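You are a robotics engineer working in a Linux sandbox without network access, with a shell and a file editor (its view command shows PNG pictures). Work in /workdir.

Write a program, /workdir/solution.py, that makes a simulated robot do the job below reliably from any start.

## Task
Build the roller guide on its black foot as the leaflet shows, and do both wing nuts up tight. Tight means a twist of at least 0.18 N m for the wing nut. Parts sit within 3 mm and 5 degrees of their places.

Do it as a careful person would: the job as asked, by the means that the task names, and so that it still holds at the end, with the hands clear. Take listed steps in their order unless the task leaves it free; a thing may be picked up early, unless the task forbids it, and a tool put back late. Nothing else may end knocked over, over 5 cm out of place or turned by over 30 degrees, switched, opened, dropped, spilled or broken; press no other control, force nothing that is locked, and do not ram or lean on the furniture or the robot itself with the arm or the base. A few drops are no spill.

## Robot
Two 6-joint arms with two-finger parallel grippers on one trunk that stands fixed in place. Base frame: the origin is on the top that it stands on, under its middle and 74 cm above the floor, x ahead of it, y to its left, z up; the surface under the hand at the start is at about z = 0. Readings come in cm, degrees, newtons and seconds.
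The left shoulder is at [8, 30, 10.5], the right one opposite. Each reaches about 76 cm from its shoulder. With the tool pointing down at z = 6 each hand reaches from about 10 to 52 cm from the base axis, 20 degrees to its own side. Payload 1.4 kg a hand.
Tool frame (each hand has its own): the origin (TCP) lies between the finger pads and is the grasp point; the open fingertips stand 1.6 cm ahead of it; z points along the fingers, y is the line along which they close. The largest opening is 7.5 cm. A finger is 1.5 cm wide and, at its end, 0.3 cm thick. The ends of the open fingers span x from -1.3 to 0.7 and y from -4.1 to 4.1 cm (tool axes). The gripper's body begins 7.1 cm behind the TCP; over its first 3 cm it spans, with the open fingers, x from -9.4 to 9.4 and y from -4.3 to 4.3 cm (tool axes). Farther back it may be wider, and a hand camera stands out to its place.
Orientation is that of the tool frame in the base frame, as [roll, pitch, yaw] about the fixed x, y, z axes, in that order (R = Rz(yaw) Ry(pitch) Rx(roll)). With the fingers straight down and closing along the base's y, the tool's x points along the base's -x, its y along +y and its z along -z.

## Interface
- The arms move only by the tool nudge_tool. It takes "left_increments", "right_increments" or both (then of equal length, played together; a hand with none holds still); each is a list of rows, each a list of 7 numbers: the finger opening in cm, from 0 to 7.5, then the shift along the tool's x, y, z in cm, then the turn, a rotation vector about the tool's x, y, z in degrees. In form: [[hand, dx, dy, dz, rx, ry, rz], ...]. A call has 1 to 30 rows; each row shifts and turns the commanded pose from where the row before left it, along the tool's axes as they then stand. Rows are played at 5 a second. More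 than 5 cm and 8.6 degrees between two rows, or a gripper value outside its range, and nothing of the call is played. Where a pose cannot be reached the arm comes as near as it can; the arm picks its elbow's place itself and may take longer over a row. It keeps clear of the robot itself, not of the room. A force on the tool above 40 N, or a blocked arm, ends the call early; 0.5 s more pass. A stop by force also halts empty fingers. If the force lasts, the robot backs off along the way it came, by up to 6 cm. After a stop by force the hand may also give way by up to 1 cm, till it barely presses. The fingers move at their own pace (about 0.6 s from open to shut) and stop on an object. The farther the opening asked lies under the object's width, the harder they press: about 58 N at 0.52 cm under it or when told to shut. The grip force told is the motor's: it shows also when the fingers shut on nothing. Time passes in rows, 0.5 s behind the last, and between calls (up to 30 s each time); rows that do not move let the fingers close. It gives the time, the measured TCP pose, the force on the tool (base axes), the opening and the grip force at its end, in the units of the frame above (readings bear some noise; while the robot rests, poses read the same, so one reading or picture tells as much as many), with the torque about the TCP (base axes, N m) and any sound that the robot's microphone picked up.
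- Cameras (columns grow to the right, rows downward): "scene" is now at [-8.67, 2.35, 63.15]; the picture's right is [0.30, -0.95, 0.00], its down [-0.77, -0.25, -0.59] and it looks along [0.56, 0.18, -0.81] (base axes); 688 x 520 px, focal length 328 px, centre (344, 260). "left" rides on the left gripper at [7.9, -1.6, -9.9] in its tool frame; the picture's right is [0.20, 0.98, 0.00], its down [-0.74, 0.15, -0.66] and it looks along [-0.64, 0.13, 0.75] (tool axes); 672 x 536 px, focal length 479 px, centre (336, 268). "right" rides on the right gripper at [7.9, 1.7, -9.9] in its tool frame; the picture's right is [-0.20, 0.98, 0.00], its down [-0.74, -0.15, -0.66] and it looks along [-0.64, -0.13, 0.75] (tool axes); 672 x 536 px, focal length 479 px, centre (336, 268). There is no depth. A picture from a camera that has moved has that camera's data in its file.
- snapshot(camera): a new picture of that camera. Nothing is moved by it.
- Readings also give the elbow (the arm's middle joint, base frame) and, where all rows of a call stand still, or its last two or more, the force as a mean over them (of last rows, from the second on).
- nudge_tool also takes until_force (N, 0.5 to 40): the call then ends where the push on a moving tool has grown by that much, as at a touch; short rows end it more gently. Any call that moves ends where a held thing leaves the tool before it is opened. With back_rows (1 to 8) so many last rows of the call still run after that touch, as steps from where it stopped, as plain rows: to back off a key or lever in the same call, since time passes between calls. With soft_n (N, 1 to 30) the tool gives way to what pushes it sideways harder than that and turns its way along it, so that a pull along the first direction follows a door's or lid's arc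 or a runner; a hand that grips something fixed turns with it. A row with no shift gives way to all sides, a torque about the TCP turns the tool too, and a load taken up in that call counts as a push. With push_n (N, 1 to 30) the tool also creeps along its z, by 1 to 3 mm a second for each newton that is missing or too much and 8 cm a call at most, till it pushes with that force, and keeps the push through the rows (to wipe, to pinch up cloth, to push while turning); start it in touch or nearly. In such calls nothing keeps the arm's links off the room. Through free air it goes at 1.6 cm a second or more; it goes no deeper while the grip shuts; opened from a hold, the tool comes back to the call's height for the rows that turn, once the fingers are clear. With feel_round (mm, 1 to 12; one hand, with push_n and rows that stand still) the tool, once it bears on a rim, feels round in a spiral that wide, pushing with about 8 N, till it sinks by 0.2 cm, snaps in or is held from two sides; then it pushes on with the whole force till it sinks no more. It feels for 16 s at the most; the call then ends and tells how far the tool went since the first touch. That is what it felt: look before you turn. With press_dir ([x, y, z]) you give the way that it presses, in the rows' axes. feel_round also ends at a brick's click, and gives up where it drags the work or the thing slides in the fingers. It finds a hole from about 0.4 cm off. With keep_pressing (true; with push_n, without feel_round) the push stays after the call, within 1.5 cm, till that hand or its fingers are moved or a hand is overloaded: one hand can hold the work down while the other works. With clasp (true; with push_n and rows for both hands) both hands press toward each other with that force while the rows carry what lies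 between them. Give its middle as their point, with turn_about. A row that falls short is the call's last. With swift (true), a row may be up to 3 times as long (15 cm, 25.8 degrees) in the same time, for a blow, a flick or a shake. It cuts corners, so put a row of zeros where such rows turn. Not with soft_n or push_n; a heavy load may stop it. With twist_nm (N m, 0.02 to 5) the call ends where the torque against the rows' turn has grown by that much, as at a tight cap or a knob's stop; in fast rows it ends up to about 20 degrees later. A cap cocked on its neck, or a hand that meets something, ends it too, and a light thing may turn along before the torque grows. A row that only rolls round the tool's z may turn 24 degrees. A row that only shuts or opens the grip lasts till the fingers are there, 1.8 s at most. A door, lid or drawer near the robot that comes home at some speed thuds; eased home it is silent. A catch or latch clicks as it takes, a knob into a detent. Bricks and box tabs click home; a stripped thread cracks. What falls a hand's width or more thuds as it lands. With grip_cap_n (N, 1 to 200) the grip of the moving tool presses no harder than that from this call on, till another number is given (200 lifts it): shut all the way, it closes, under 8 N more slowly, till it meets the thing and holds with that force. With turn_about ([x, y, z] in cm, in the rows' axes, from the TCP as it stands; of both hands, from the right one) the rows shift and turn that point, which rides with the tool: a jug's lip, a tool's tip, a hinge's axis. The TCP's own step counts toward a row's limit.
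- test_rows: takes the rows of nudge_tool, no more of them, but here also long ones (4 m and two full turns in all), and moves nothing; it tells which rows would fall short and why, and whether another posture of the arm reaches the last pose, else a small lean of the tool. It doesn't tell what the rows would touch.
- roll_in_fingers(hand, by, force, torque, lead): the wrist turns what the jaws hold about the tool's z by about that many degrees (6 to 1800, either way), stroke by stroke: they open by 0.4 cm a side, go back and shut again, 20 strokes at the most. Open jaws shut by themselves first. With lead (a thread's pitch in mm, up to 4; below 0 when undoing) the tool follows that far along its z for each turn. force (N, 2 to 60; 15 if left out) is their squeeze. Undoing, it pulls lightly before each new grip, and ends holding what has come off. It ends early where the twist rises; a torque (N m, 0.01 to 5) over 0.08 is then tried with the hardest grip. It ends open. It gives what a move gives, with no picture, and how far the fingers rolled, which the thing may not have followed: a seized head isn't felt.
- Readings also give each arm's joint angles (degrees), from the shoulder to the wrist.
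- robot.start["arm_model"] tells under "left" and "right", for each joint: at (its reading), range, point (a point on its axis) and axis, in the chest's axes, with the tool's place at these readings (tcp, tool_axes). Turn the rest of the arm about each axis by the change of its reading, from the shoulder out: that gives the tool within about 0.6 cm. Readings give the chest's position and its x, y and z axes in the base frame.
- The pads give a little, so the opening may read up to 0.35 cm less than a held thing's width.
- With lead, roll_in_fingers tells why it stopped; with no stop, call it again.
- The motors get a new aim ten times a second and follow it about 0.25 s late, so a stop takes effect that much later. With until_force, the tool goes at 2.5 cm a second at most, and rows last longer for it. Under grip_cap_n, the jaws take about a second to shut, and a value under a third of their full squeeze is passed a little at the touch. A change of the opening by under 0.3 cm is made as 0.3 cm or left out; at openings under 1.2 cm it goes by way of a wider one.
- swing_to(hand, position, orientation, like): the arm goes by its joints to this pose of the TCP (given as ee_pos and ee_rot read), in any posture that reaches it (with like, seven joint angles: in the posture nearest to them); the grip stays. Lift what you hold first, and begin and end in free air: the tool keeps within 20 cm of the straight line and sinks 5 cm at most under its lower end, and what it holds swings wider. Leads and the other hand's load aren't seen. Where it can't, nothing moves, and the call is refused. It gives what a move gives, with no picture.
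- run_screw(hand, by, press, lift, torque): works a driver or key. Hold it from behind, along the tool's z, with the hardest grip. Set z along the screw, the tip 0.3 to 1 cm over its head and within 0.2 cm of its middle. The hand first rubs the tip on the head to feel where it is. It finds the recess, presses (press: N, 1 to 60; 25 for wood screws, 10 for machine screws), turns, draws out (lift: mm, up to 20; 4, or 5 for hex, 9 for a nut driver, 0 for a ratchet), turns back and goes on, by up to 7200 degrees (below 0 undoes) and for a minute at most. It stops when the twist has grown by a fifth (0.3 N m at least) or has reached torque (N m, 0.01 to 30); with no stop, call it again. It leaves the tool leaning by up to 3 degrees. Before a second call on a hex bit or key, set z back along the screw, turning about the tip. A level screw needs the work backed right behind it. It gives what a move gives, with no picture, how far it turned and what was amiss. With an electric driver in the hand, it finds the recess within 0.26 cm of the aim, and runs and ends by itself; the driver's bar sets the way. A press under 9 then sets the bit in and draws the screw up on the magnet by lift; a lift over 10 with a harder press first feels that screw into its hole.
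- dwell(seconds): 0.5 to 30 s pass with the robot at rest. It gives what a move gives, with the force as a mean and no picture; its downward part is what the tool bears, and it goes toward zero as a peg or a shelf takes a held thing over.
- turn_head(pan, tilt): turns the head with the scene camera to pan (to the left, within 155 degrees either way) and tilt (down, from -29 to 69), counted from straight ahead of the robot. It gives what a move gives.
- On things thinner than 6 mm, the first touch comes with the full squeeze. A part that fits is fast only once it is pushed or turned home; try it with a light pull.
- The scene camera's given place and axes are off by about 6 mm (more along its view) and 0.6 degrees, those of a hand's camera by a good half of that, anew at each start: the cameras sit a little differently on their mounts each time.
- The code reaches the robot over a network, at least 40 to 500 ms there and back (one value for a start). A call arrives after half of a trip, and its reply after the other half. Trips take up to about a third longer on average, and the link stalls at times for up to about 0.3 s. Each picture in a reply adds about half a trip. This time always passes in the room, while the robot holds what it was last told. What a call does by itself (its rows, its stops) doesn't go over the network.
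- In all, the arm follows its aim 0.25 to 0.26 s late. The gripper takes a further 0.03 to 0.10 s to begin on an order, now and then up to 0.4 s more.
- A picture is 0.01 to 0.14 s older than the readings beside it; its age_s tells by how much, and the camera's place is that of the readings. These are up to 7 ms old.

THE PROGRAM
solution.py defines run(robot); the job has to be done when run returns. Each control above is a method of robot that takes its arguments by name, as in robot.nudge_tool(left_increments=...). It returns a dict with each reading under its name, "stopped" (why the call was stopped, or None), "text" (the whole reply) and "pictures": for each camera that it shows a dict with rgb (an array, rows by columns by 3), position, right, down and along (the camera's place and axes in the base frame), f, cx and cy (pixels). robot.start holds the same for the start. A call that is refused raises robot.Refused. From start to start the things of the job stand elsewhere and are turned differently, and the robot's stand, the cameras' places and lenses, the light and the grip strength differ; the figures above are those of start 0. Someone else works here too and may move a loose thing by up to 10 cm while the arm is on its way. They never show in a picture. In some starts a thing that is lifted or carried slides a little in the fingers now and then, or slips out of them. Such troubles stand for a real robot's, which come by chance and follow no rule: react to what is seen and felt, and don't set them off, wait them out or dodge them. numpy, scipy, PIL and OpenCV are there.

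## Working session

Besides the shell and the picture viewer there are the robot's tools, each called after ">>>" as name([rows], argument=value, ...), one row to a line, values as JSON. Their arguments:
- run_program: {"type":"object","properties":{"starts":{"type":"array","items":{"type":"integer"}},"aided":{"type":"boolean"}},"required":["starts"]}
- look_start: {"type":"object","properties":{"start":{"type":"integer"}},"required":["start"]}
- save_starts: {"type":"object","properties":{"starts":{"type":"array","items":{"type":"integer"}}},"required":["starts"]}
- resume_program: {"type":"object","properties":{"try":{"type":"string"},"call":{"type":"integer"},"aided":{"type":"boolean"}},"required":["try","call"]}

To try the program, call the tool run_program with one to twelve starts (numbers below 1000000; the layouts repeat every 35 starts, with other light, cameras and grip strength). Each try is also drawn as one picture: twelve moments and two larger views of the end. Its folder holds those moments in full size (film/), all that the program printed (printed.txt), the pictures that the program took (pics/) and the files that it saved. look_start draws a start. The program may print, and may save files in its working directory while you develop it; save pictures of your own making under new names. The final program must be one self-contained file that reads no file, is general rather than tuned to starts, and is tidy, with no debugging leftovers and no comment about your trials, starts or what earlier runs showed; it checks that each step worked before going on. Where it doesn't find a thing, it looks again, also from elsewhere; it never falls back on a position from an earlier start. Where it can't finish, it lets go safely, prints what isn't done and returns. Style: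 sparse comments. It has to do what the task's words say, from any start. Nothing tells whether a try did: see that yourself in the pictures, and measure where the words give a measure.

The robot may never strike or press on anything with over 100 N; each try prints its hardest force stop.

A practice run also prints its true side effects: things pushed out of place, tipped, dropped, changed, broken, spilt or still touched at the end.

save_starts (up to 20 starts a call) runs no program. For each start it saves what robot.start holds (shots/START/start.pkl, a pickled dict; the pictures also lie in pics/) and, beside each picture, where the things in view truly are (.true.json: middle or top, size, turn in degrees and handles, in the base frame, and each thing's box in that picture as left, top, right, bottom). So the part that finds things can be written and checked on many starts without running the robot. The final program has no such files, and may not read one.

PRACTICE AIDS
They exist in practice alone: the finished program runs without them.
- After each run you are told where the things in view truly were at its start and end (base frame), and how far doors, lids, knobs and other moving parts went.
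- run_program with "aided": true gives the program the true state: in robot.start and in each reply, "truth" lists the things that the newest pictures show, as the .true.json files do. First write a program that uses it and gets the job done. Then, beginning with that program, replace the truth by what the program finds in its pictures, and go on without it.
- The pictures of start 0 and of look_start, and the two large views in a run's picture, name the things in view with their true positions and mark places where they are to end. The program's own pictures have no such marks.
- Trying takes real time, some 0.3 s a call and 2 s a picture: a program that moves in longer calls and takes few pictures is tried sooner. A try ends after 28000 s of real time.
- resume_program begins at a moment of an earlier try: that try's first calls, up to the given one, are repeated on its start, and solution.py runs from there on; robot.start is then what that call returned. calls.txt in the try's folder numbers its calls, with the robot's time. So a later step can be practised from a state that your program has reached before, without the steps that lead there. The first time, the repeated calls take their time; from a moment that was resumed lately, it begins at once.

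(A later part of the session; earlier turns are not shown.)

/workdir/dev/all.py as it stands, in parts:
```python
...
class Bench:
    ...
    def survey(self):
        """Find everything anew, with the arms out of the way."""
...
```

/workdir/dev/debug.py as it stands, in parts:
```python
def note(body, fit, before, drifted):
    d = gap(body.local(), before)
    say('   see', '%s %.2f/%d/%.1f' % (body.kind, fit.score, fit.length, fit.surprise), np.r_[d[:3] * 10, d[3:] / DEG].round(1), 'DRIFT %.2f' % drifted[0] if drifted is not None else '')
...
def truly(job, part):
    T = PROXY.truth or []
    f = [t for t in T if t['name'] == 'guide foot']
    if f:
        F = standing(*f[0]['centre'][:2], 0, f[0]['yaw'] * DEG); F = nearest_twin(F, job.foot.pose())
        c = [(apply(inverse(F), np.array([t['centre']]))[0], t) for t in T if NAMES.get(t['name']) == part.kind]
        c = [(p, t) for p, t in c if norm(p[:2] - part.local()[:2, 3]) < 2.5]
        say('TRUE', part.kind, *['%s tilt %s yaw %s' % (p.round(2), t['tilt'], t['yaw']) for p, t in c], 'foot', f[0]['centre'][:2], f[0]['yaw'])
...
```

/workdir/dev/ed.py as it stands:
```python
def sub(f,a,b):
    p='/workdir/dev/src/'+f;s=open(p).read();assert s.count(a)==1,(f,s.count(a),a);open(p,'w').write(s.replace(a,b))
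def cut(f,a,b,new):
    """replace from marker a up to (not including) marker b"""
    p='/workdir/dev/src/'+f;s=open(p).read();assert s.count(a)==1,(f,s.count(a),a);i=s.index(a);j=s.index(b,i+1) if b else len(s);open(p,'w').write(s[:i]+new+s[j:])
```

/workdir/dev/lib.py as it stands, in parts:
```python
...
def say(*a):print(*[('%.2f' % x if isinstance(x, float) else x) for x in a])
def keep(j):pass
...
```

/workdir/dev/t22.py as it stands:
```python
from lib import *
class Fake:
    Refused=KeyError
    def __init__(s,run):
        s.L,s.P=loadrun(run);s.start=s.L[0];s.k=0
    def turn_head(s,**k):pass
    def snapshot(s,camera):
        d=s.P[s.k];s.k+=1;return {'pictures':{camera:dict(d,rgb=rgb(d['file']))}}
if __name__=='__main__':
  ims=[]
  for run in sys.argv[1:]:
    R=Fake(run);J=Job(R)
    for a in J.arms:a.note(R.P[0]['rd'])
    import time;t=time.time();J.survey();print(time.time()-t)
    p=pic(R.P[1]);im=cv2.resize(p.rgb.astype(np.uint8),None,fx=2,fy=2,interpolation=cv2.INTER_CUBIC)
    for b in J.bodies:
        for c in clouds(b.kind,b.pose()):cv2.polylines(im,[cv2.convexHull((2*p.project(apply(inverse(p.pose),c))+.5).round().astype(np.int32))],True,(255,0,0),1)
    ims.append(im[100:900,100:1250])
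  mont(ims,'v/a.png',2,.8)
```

```bash
cd /workdir
grep -v "see \|miss\|sunk\|replan\| aim " runs/021_start9/printed.txt | cut -c1-150 | head -150
```

```text
 10   22 survey lea(64,-1)0.0 sta(43,35)0.9 tra(35,-16)0.9 boa(29,31)0.9 foo(28,3)1.0 rol(29,-15)0.9 rol(38,-29)0.9 rai(34,-42)0.9 bus(42,18)0.8 rol(1
 10   22 plan axle [43.038 30.208  3.1  ] left cost 2.4 tilt 10 goal [30.648  0.63   0.45 ]
 28   64 at grasp [ 0.084  0.548 -0.72 ]
 29   66 shut 0.66 [-1.44  0.23  0.95]
 31   68 in hand [-0.403 -0.457  0.011 -0.268 -0.114  0.212]
 53  105 TRUE axle [-3.58 -0.01  3.1 ] tilt 0 yaw -111.0 foot [27.7, 2.5] 144.00
 53  105 plan axle [42.707 34.754  3.099] left cost 0.2 tilt 10 goal [28.572  2.908  0.452]
 57  112 at grasp [ 0.395 -0.328 -0.933]
 58  114 shut 0.66 [1.28 0.14 1.66]
 60  116 in hand [-0.102 -0.588  0.095 -0.2   -0.259  0.132]
 78  148 TRUE axle [0.  0.  3.1] tilt 0 yaw 174.0 foot [27.7, 2.5] 144.00
 78  148 plan axle [42.312 39.213  3.097] left cost 0.3 tilt 10 goal [25.634  5.069  0.465]
 82  156 at grasp [ 0.307  0.114 -0.381]
 83  158 shut 0.66 [-1.27 -0.43  1.46]
 85  159 in hand [-0.122 -0.852  0.38  -0.241 -0.208 -0.04 ]
103  191 TRUE axle [3.58 0.01 3.1 ] tilt 0 yaw -126.0 foot [27.7, 2.5] 144.00
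103  191 plan washer [26.38  31.296  1.85 ] left cost 1.5 tilt 5 goal [31.51   0.86   4.387]
107  200 at grasp [ 1.529  2.455 -0.656]
109  202 at grasp [ 1.465  1.678 -0.508]
110  204 shut 2.28 [0.54 0.44 1.75]
112  206 in hand [ 0.201  1.283 -0.161  1.766 -0.365 -0.215]
133  240 TRUE washer [-3.58 -0.01  1.8 ] tilt 0 yaw -125.0 foot [27.7, 2.5] 144.00
solution.py:1999: RuntimeWarning: invalid value encountered in arccos
  return ['none'] if not t else [t.arm.name, 'cost %.1f tilt %.0f' % (t.cost, np.arccos(-t.grasp[2, 2]) / DEG), 'goal', t.goal[:3, 3]]
133  240 plan washer [26.496 26.266  1.848] left cost 1.4 tilt nan goal [28.462  2.914  4.403]
137  248 at grasp [ 0.813  2.001 -0.477]
138  250 shut 2.22 [-1.67  0.13  2.71]
140  252 in hand [ 0.385  1.645  0.418  2.915  3.786 -0.177]
152  270 TRUE washer [0.  0.  1.8] tilt 0 yaw -111.0 foot [27.7, 2.5] 144.00
152  270 plan washer [26.867 36.45   1.856] left cost 1.2 tilt 0 goal [25.549  5.084  4.422]
156  278 at grasp [2.899 0.986 0.631]
158  281 at grasp [ 1.057  1.54  -1.152]
159  282 shut 2.22 [-0.28 -0.48  1.36]
161  284 in hand [ 0.074  0.411 -0.826  1.389 -0.041 -0.11 ]
174  305 TRUE washer [3.58 0.01 1.8 ] tilt 0 yaw -141.0 foot [27.7, 2.5] 144.00
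174  305 plan bush [32.841 19.497  1.4  ] left cost 0.6 tilt 10 goal [31.33   0.874  3.982]
178  311 at grasp [ 0.806  0.728 -0.02 ]
179  313 shut 1.26 [-0.18  0.45  0.98]
181  314 in hand [ 1.207 -0.844  0.455  0.396 -0.279 -3.723]
194  335 TRUE bush [-3.58 -0.01  3.3 ] tilt 0 yaw 97.0 foot [27.7, 2.5] 144.00
194  335 plan bush [42.758 18.253  1.4  ] left cost 0.5 tilt 5 goal [28.401  2.84   4.005]
198  342 at grasp [ 1.409  3.7   -1.641]
200  344 at grasp [ 0.868  1.629 -2.314]
202  347 shut 1.26 [-0.53  0.17  1.11]
204  349 in hand [ 1.384 -1.01  -0.716  1.477 -0.521 -0.273]
216  367 TRUE bush [0.  0.  3.3] tilt 0 yaw 49.0 foot [27.7, 2.5] 144.00
216  367 plan bush [43.053  9.498  1.4  ] left cost 0.5 tilt 10 goal [25.489  4.978  4.022]
220  374 at grasp [-0.272  1.985 -2.731]
222  376 at grasp [-0.322  1.83  -3.745]
224  380 shut 1.29 [-1.05  0.1   1.25]
226  381 in hand [ 1.315 -0.851 -0.864  0.462 -0.132 -0.082]
237  398 TRUE bush [ 3.64 -0.08  3.3 ] tilt 0 yaw 168.0 foot [27.7, 2.5] 144.00
237  398 plan roller [12.527 10.479  1.3  ] left cost 0.1 tilt 10 goal [31.252  0.666  3.395]
241  404 at grasp [ 2.799  1.555 -0.548]
243  406 at grasp [ 2.898  2.606 -0.771]
245  410 shut 3.09 [ 0.37 -1.16  2.57]
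247  411 in hand [ 1.363 -2.187 -0.034 -0.816 -0.619 -0.076]
308  520 SETBACK the roller did not go on
372  636 SETBACK the roller did not go on
441  765 SETBACK the roller did not go on
510  895 SETBACK the roller did not go on
577 1017 SETBACK the roller did not go on
653 1151 SETBACK the roller did not go on
730 1285 SETBACK the roller did not go on
788 1380 SETBACK the roller did not go on
845 1472 TRUE roller [-3.58 -0.01  3.2 ] tilt 0 yaw -170.0 foot [27.7, 2.5] 144.00
845 1472 plan roller [ 29.421 -14.641   1.3  ] left cost 0.4 tilt 15 goal [28.656  2.69   3.413]
849 1479 at grasp [ 4.047 -1.226  2.823]
851 1482 at grasp [ 1.649 -1.021 -0.536]
852 1484 shut 3.09 [ 0.39 -1.05  1.99]
854 1485 in hand [ 1.98  -1.794 -0.165  0.154  0.272  0.239]
874 1515 TRUE roller [0.  0.  3.2] tilt 0 yaw 138.0 foot [27.7, 2.5] 144.00
874 1515 plan roller [ 38.137 -28.94    1.3  ] right cost 1.9 tilt 5 goal [25.373  4.822  3.436]
895 1560 at grasp [ 3.348  0.384 -2.22 ]
897 1562 at grasp [ 1.333  0.471 -1.025]
898 1564 shut 3.06 [-0.32 -0.38  2.97]
900 1566 in hand [ 1.81   0.271 -0.648  0.236 -1.273  0.032]
913 1589 TRUE roller [3.58 0.01 3.2 ] tilt 0 yaw -17.0 foot [27.7, 2.5] 144.00
913 1589 plan spacer [46.784  2.751  1.6  ] right cost 0.8 tilt 20 goal [33.214 -0.875  4.992]
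917 1597 at grasp [ 0.286 -0.312 -2.291]
918 1599 shut 1.17 [1.29 1.62 2.18]
920 1601 in hand [ 0.895  1.549  0.831  0.109 -0.121  0.109]
932 1618 TRUE spacer [-6.3 -0.   3.2] tilt 0 yaw -136.0 foot [27.7, 2.5] 144.00
932 1618 plan spacer [ 42.046 -14.814   1.6  ] right cost 0.5 tilt 10 goal [22.991  6.346  5.053]
936 1625 at grasp [ 0.377 -0.087 -0.12 ]
937 1626 shut 1.17 [-0.49 -0.01  1.35]
939 1628 in hand [ 0.099  0.414  0.396 -0.732 -0.891  0.071]
953 1651 TRUE spacer [ 6.22 -0.05  3.2 ] tilt 0 yaw 146.0 foot [27.7, 2.5] 144.00
953 1651 plan rail [ 35.738 -42.64    0.602] right cost 1.3 tilt 0 goal [28.11   2.689  4.826]
957 1659 at grasp [ 1.432 -0.8    0.558]
958 1661 shut 3.75 [ 1.4  -0.31  2.13]
958 1661 SETBACK the fingers did not close on the rail
969 1681 survey lea(64,1)3.0 foo(28,3)3.0 rol(28,3)3.0 rol(25,5)3.0 bus(28,3)3.0 rol(31,1)3.0 bus(31,1)3.0 bus(25,5)3.0 spa(23,6)3.0 spa(33,-1)3.0 was
969 1681 plan rail [ 34.717 -42.411   0.6  ] right cost 2.3 tilt 0 goal [28.115  2.682  4.826]
973 1698 at grasp [ 0.751 -0.968 -0.743]
974 1700 shut 3.75 [ 1.31 -0.65  0.94]
974 1700 SETBACK the fingers did not close on the rail
983 1716 survey lea(63,1)3.0 foo(28,3)3.0 rol(28,3)3.0 rol(25,5)3.0 bus(28,3)3.0 rol(31,1)3.0 bus(31,1)3.0 bus(25,5)3.0 spa(23,6)3.0 spa(33,-1)3.0 was
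983 1716 plan rail [ 34.374 -42.194   0.6  ] right cost 3.1 tilt 0 goal [28.074  2.692  4.827]
989 1735 at grasp [ 1.121  0.458 -3.165]
991 1737 at grasp [ 0.089 -0.18  -1.752]
992 1738 shut 3.06 [ 0.34 -0.35  2.78]
994 1740 in hand [ 0.335  0.69  -0.29   0.687  0.088  0.059]
1006 1761 TRUE rail [0.  0.  5.4] tilt 0 yaw 144.0 foot [27.7, 2.5] 144.00
1006 1761 plan nut [14.861 -9.865  0.85 ] none
1008 1765 SETBACK no way to take the nut
1008 1765 plan nut [40.214 -7.201  0.85 ] none
1010 1768 SETBACK no way to take the nut
1010 1768 plan nut [15.092 -9.831  0.85 ] none
1012 1772 SETBACK no way to take the nut
1012 1772 plan nut [40.54  -7.001  0.85 ] none
1014 1776 SETBACK no way to take the nut
1014 1776 plan nut [15.071 -9.882  0.851] none
1016 1779 SETBACK no way to take the nut
1016 1779 plan nut [40.552 -7.003  0.85 ] none
1018 1782 SETBACK no way to take the nut
1018 1782 plan nut [15.048 -9.907  0.851] none
1020 1786 SETBACK no way to take the nut
1020 1786 plan nut [40.56  -7.003  0.851] none
1022 1789 SETBACK no way to take the nut
1022 1789 plan nut [15.039 -9.918  0.851] none
1024 1793 SETBACK no way to take the nut
Not finished: no way to take the nut - still to do: ['nut', 'nut']
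1024 1793 cpu 97.17
```

```bash
cd /workdir; wc -l dev/src/*.py dev/*.py | tail -40
```

```text
    11 dev/explib.py
    50 dev/harness.py
    35 dev/kin.py
    69 dev/lab.py
    35 dev/lib.py
    12 dev/lst.py
    14 dev/mont.py
    19 dev/t1.py
    32 dev/t10.py
    14 dev/t11.py
    11 dev/t12.py
    27 dev/t13.py
    14 dev/t14.py
    31 dev/t15.py
    26 dev/t16.py
     5 dev/t17.py
    30 dev/t18.py
     6 dev/t19.py
    26 dev/t2.py
     9 dev/t20.py
     6 dev/t21.py
    19 dev/t22.py
    28 dev/t3.py
    18 dev/t4.py
    24 dev/t5.py
    16 dev/t6.py
    63 dev/t7.py
     7 dev/t8.py
     7 dev/t9.py
    39 dev/vis0.py
    81 dev/x1.py
    21 dev/x2.py
    18 dev/x3.py
    23 dev/x4.py
    21 dev/x5.py
    19 dev/x5b.py
    19 dev/x5c.py
    10 dev/x6.py
    11 dev/x7.py
  5242 total
```

```bash
cd /workdir; cat dev/src/a_base.py dev/src/b_shapes.py
```

```text
"""Builds the roller guide on its foot and tightens both wing nuts.

Lengths are in cm and angles in radians. Poses are 4 x 4 matrices in the base frame. One Kalman
filter holds the arms' kinematic errors, the hand cameras' mounts and the pose of every thing; it
is fed by fitting the things' outlines to the hand cameras' pictures.
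"""
import itertools
from collections import namedtuple

import cv2
import numpy as np
from scipy.spatial import ConvexHull, KDTree
from scipy.spatial.transform import Rotation

DEG = np.pi / 180
X, Y, Z = np.eye(3)


class Setback(Exception):
    """A step did not work and may be tried again."""


class Lost(Setback):
    """A thing is not where it was thought to be."""


# ---------------------------------------------------------------- poses

def turn(vector):
    vector = np.asarray(vector, float)
    return Rotation.from_rotvec(vector.reshape(-1, 3)).as_matrix().reshape(vector.shape + (3,))


def turn_vector(R):
    return Rotation.from_matrix(R.reshape(-1, 3, 3)).as_rotvec().reshape(R.shape[:-1])


def frame(place=(0, 0, 0), R=np.eye(3)):
    place = np.asarray(place, float)
    T = np.zeros(np.broadcast_shapes(place.shape[:-1], R.shape[:-2]) + (4, 4))
    T[..., :3, :3], T[..., :3, 3], T[..., 3, 3] = R, place, 1
    return T


def hinge(axis, angle):
    """Pose that turns about coordinate axis 0, 1 or 2."""
    i, j = (axis + 1) % 3, (axis + 2) % 3
    T = np.zeros(np.shape(angle) + (4, 4)) + np.eye(4)
    T[..., i, i] = T[..., j, j] = np.cos(angle)
    T[..., j, i], T[..., i, j] = np.sin(angle), -np.sin(angle)
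    return T


def inverse(T):
    R = np.swapaxes(T[..., :3, :3], -1, -2)
    return frame(-(R @ T[..., :3, 3:])[..., 0], R)


def small(d):
    """Pose of a six-vector: shift, then rotation vector."""
    return frame(d[..., :3], turn(d[..., 3:]))


def gap(A, B):
    """The six-vector d with A = B @ small(d)."""
    D = inverse(B) @ A
    return np.concatenate([D[..., :3, 3], turn_vector(D[..., :3, :3])], -1)


def apply(T, points):
    return points @ np.swapaxes(T[..., :3, :3], -1, -2) + T[..., None, :3, 3]


def standing(x, y, z=0.0, yaw=0.0):
    return frame((x, y, z)) @ hinge(2, yaw)


def raised(T, height):
    return frame(np.multiply.outer(height, Z)) @ T


def heading(T):
    return np.arctan2(T[..., 1, 0], T[..., 0, 0])


def tool_yaw(T):
    """The yaw of a tool with level jaws, as pointing takes it."""
    return np.arctan2(-T[..., 0, 1], T[..., 1, 1])


def nearest_twin(T, like):
    """Of a pose and the one turned by half a turn, the one more like another."""
    return T if T[:3, 0] @ like[:3, 0] > 0 else T @ hinge(2, np.pi)


def lean(T):
    return np.arccos(np.clip(T[..., 2, 2], -1, 1))


def pointing(yaw, pitch):
    """Tool orientation with level jaws, the fingers swung from straight down toward yaw."""
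    return hinge(2, yaw) @ hinge(1, np.pi - np.asarray(pitch))


def wrap(angle, period=2 * np.pi):
    return (angle + period / 2) % period - period / 2


def norm(v):
    return np.linalg.norm(v, axis=-1)


def unit(v):
    return v / np.maximum(norm(v), 1e-9)[..., None]


# ---------------------------------------------------------------- shapes

class Solid:
    """A convex solid."""

    def __init__(self, *corners):
        self.corners = np.vstack(corners).astype(float)
        self.hull = ConvexHull(self.corners)
        self.planes = np.unique(self.hull.equations.round(5), axis=0)

    def distance(self, points):
        return (points @ self.planes[:, :3].T + self.planes[:, 3]).max(-1)

    def hides(self, points, eye, grow=-0.04):
        """Whether the solid lies between the eye and each point."""
        at_eye = self.planes[:, :3] @ eye + self.planes[:, 3] - grow
        rate = (points - eye) @ self.planes[:, :3].T
        crossing = -at_eye / np.where(np.abs(rate) < 1e-9, 1e-9, rate)
        enter = np.where(rate < 0, crossing, 0).max(1)
        return enter < np.where(rate >= 0, crossing, 1).min(1).clip(max=1)

    def edges(self):
        """Each edge as its two ends and the normals of its two faces."""
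        hull = self.hull
        for face, others in enumerate(hull.neighbors):
            for k, other in enumerate(others):
                normals = hull.equations[[face, other], :3]
                if other > face and normals[0] @ normals[1] < 0.9999:
                    yield (*self.corners[np.delete(hull.simplices[face], k)], *normals)

    def skin(self, spacing):
        """Points spread over the surface."""
        points = []
        for a, b, c in self.corners[self.hull.simplices]:
            n = int(max(norm(b - a), norm(c - a), norm(c - b)) / spacing * 1.5) + 1
            u, v = np.array([(i, j) for i in range(n + 1) for j in range(n + 1 - i)]).T / n
            points.append(a + np.outer(u, b - a) + np.outer(v, c - a))
        points = np.vstack(points)
        return points[np.unique((points / spacing).round(), axis=0, return_index=True)[1]]


def circle(radius, z, x=0.0, y=0.0, sides=32):
    a = np.arange(sides) * 2 * np.pi / sides
    return np.c_[x + radius * np.cos(a), y + radius * np.sin(a), np.full(sides, z)]


def rod(radius, low, high, x=0.0, y=0.0, chamfer=0.0, sides=32):
    rings = [(radius, low + chamfer), (radius, high - chamfer)]
    if chamfer:
        rings += [(radius - chamfer, low), (radius - chamfer, high)]
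    return Solid(*(circle(r, z, x, y, sides) for r, z in rings))


def slab(length, width, low, high, corner=0.3):
    ring = circle(corner, 0, sides=16) @ turn(np.pi / 16 * Z) / np.cos(np.pi / 16)
    ring += np.sign(ring) * (length / 2 - corner, width / 2 - corner, 0)
    return Solid(ring + low * Z, ring + high * Z)


def box(xs, ys, zs):
    return Solid(list(itertools.product(xs, ys, zs)))


class Shape:
    """Convex solids plus the rims of holes, each rim as (circle, 1 if it faces up else -1)."""

    def __init__(self, solids, rims=(), step=0.25, spacing=0.4):
        self.solids = solids
        self.corners = np.vstack([s.corners for s in solids])
        self.middle = (self.corners.min(0) + self.corners.max(0)) / 2
        self.radius = norm(self.corners - self.middle).max()
        self.skin = np.vstack([s.skin(spacing) for s in solids])
        pieces = [(*edge, 0) for s in solids for edge in s.edges()]
        for ring, side in rims:
            pieces += [(a, b, side * Z, unit(np.cross(b - a, Z)), 1)
                       for a, b in zip(ring, np.roll(ring, -1, 0))]
        rows = []
        for a, b, n, m, rim in pieces:
            count = int(norm(b - a) / step) + 1
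            rows += [np.r_[a + (b - a) * (i + 0.5) / count, (b - a) / count, n, m, rim]
                     for i in range(count)]
        rows = np.array(rows)
        self.points, self.spans, self.left, self.right = np.split(rows[:, :12], 4, 1)
        self.rim = rows[:, 12] > 0
        self.sharp = ((self.left * self.right).sum(1) < 0.5) & ~self.rim

    def outline(self, eye):
        """The edges seen from an eye: points, spans, outward directions and how plain they are."""
        sight = unit(eye - self.points)
        left, right = (sight * self.left).sum(1), (sight * self.right).sum(1)
        border = (left * right < 0) & ~self.rim
        shown = border | (self.sharp & (left > 0) & (right > 0)) | (self.rim & (left > 0.2))
        for solid in self.solids:
            shown[shown] = ~solid.hides(self.points[shown], eye)
        outward = np.where(self.rim[:, None], -self.right, self.left + self.right)
        plain = np.where(border | self.rim, 1.0, 0.4)
        return self.points[shown], self.spans[shown], outward[shown], plain[shown]


def tube(radius, height, bore, chamfer):
    return Shape([rod(radius, 0, height, chamfer=chamfer, sides=40)],
                 [(circle(bore, height - chamfer / 2), 1), (circle(bore, chamfer / 2), -1)])


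def wing(side):
    profile = [(0.45, 0.1), (0.45, 0.85), (1.2, 1.65), (1.45, 1.7), (1.6, 1.45), (1.25, 0.65)]
    return Solid([(side * x, y, z) for x, z in profile for y in (-0.14, 0.14)])


def leaflet(depth):
    """The leaflet's corners, from the middle of its lower edge, and their copies that far behind."""
    return [(x + back, y, z) for x, z in ((0, 0), (15.3, 26.4)) for y in (-21.4, 21.4) for back in (0, depth)]


def finger(side, opening):
    """A finger's solids, from sections: z, the back and front x, the inner y and the outer ones."""
    sections = [(1.45, -0.48, 0.57, 0.01, 0.25, 0.28), (0.55, -1.38, 0.57, 0.01, 0.05, 0.45),
                (-1.25, -2.95, 0.58, 0.09, 0.1, 0.76), (-4.68, -5.83, 0.59, 0.3, 1.2, 2.19),
                (-5.6, -8.8, 0.6, 0.3, 2.7, 2.6), (-7.1, -8.8, 0.6, 0.3, 2.7, 2.6)]
    rings = [[(x, side * (opening / 2 + y), z) for x, y in
              ((back, inner), (front, inner), (back, outer_back), (front, outer_front))]
             for z, back, front, inner, outer_back, outer_front in sections]
    return [Solid(a, b) for a, b in zip(rings, rings[1:])]


OPEN = 7.5
FOOT_TOP, STUD_TOP = 1.6, 6.7
SOCKETS, STUDS = (-3.6, 0.0, 3.6), (-6.3, 6.3)
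STAND_HOLES, BOARD_PEGS, TRAY_PEGS = (-4.5, 0.0, 4.5), (-5.0, 0.0, 5.0), (-2.5, 2.5)

SHAPES = {
    "foot": Shape(
        [slab(18, 8, 0, FOOT_TOP, 0.5)]
        + [rod(0.3, FOOT_TOP - 0.2, STUD_TOP, x, chamfer=0.1, sides=20) for x in STUDS],
        [(circle(r, FOOT_TOP, x, sides=24), 1) for x in SOCKETS for r in (0.44, 0.75)]
        + [(circle(0.35, FOOT_TOP, x, y, 12), 1) for x in (-7.9, 7.9) for y in (-2.9, 2.9)], 0.4),
    "axle": Shape([rod(0.4, 0, 5.4, chamfer=0.12)]),
    "washer": tube(1.2, 0.3, 0.43, 0.03),
    "bush": tube(0.7, 2.8, 0.43, 0.08),
    "roller": tube(1.6, 2.6, 0.73, 0.06),
    "spacer": tube(0.65, 3.2, 0.33, 0.05),
    "rail": Shape(
        [slab(14.8, 3.8, 0, 0.3), slab(14.4, 3.0, 0.1, 1.2, 0.6)],
        [(circle(0.45, 1.2, x, sides=20), 1) for x in SOCKETS]
        + [(circle(0.35, 1.2, x, sides=20), 1) for x in STUDS], 0.4),
    "nut": Shape([Solid(circle(0.7, 0), circle(0.55, 0.9)), wing(1), wing(-1)],
                 [(circle(0.3, 0.9, sides=20), 1)], 0.15, 0.3),
    "stand": Shape([slab(14, 4.4, 0, 2.2, 0.4)], step=0.5, spacing=0.7),
    "board": Shape([slab(15, 12, 0, 0.8)] + [rod(0.75, 0.6, 1.7, x, -3, sides=16) for x in BOARD_PEGS]
                   + [rod(0.28, 0.6, 1.8, x, 3, sides=12) for x in BOARD_PEGS], step=0.5, spacing=0.7),
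    "tray": Shape([slab(10, 4.4, 0, 0.8)] + [rod(0.22, 0.6, 1.8, x, sides=12) for x in TRAY_PEGS],
                  step=0.5, spacing=0.7),
    "leaflet": Shape([Solid(leaflet(0.2))], step=1.0, spacing=1.2),
    "jaws": Shape(finger(-1, OPEN)[:3] + finger(1, OPEN)[:3], step=0.1),
}
FINGERS = {side: finger(side, 0) for side in (-1, 1)}
```

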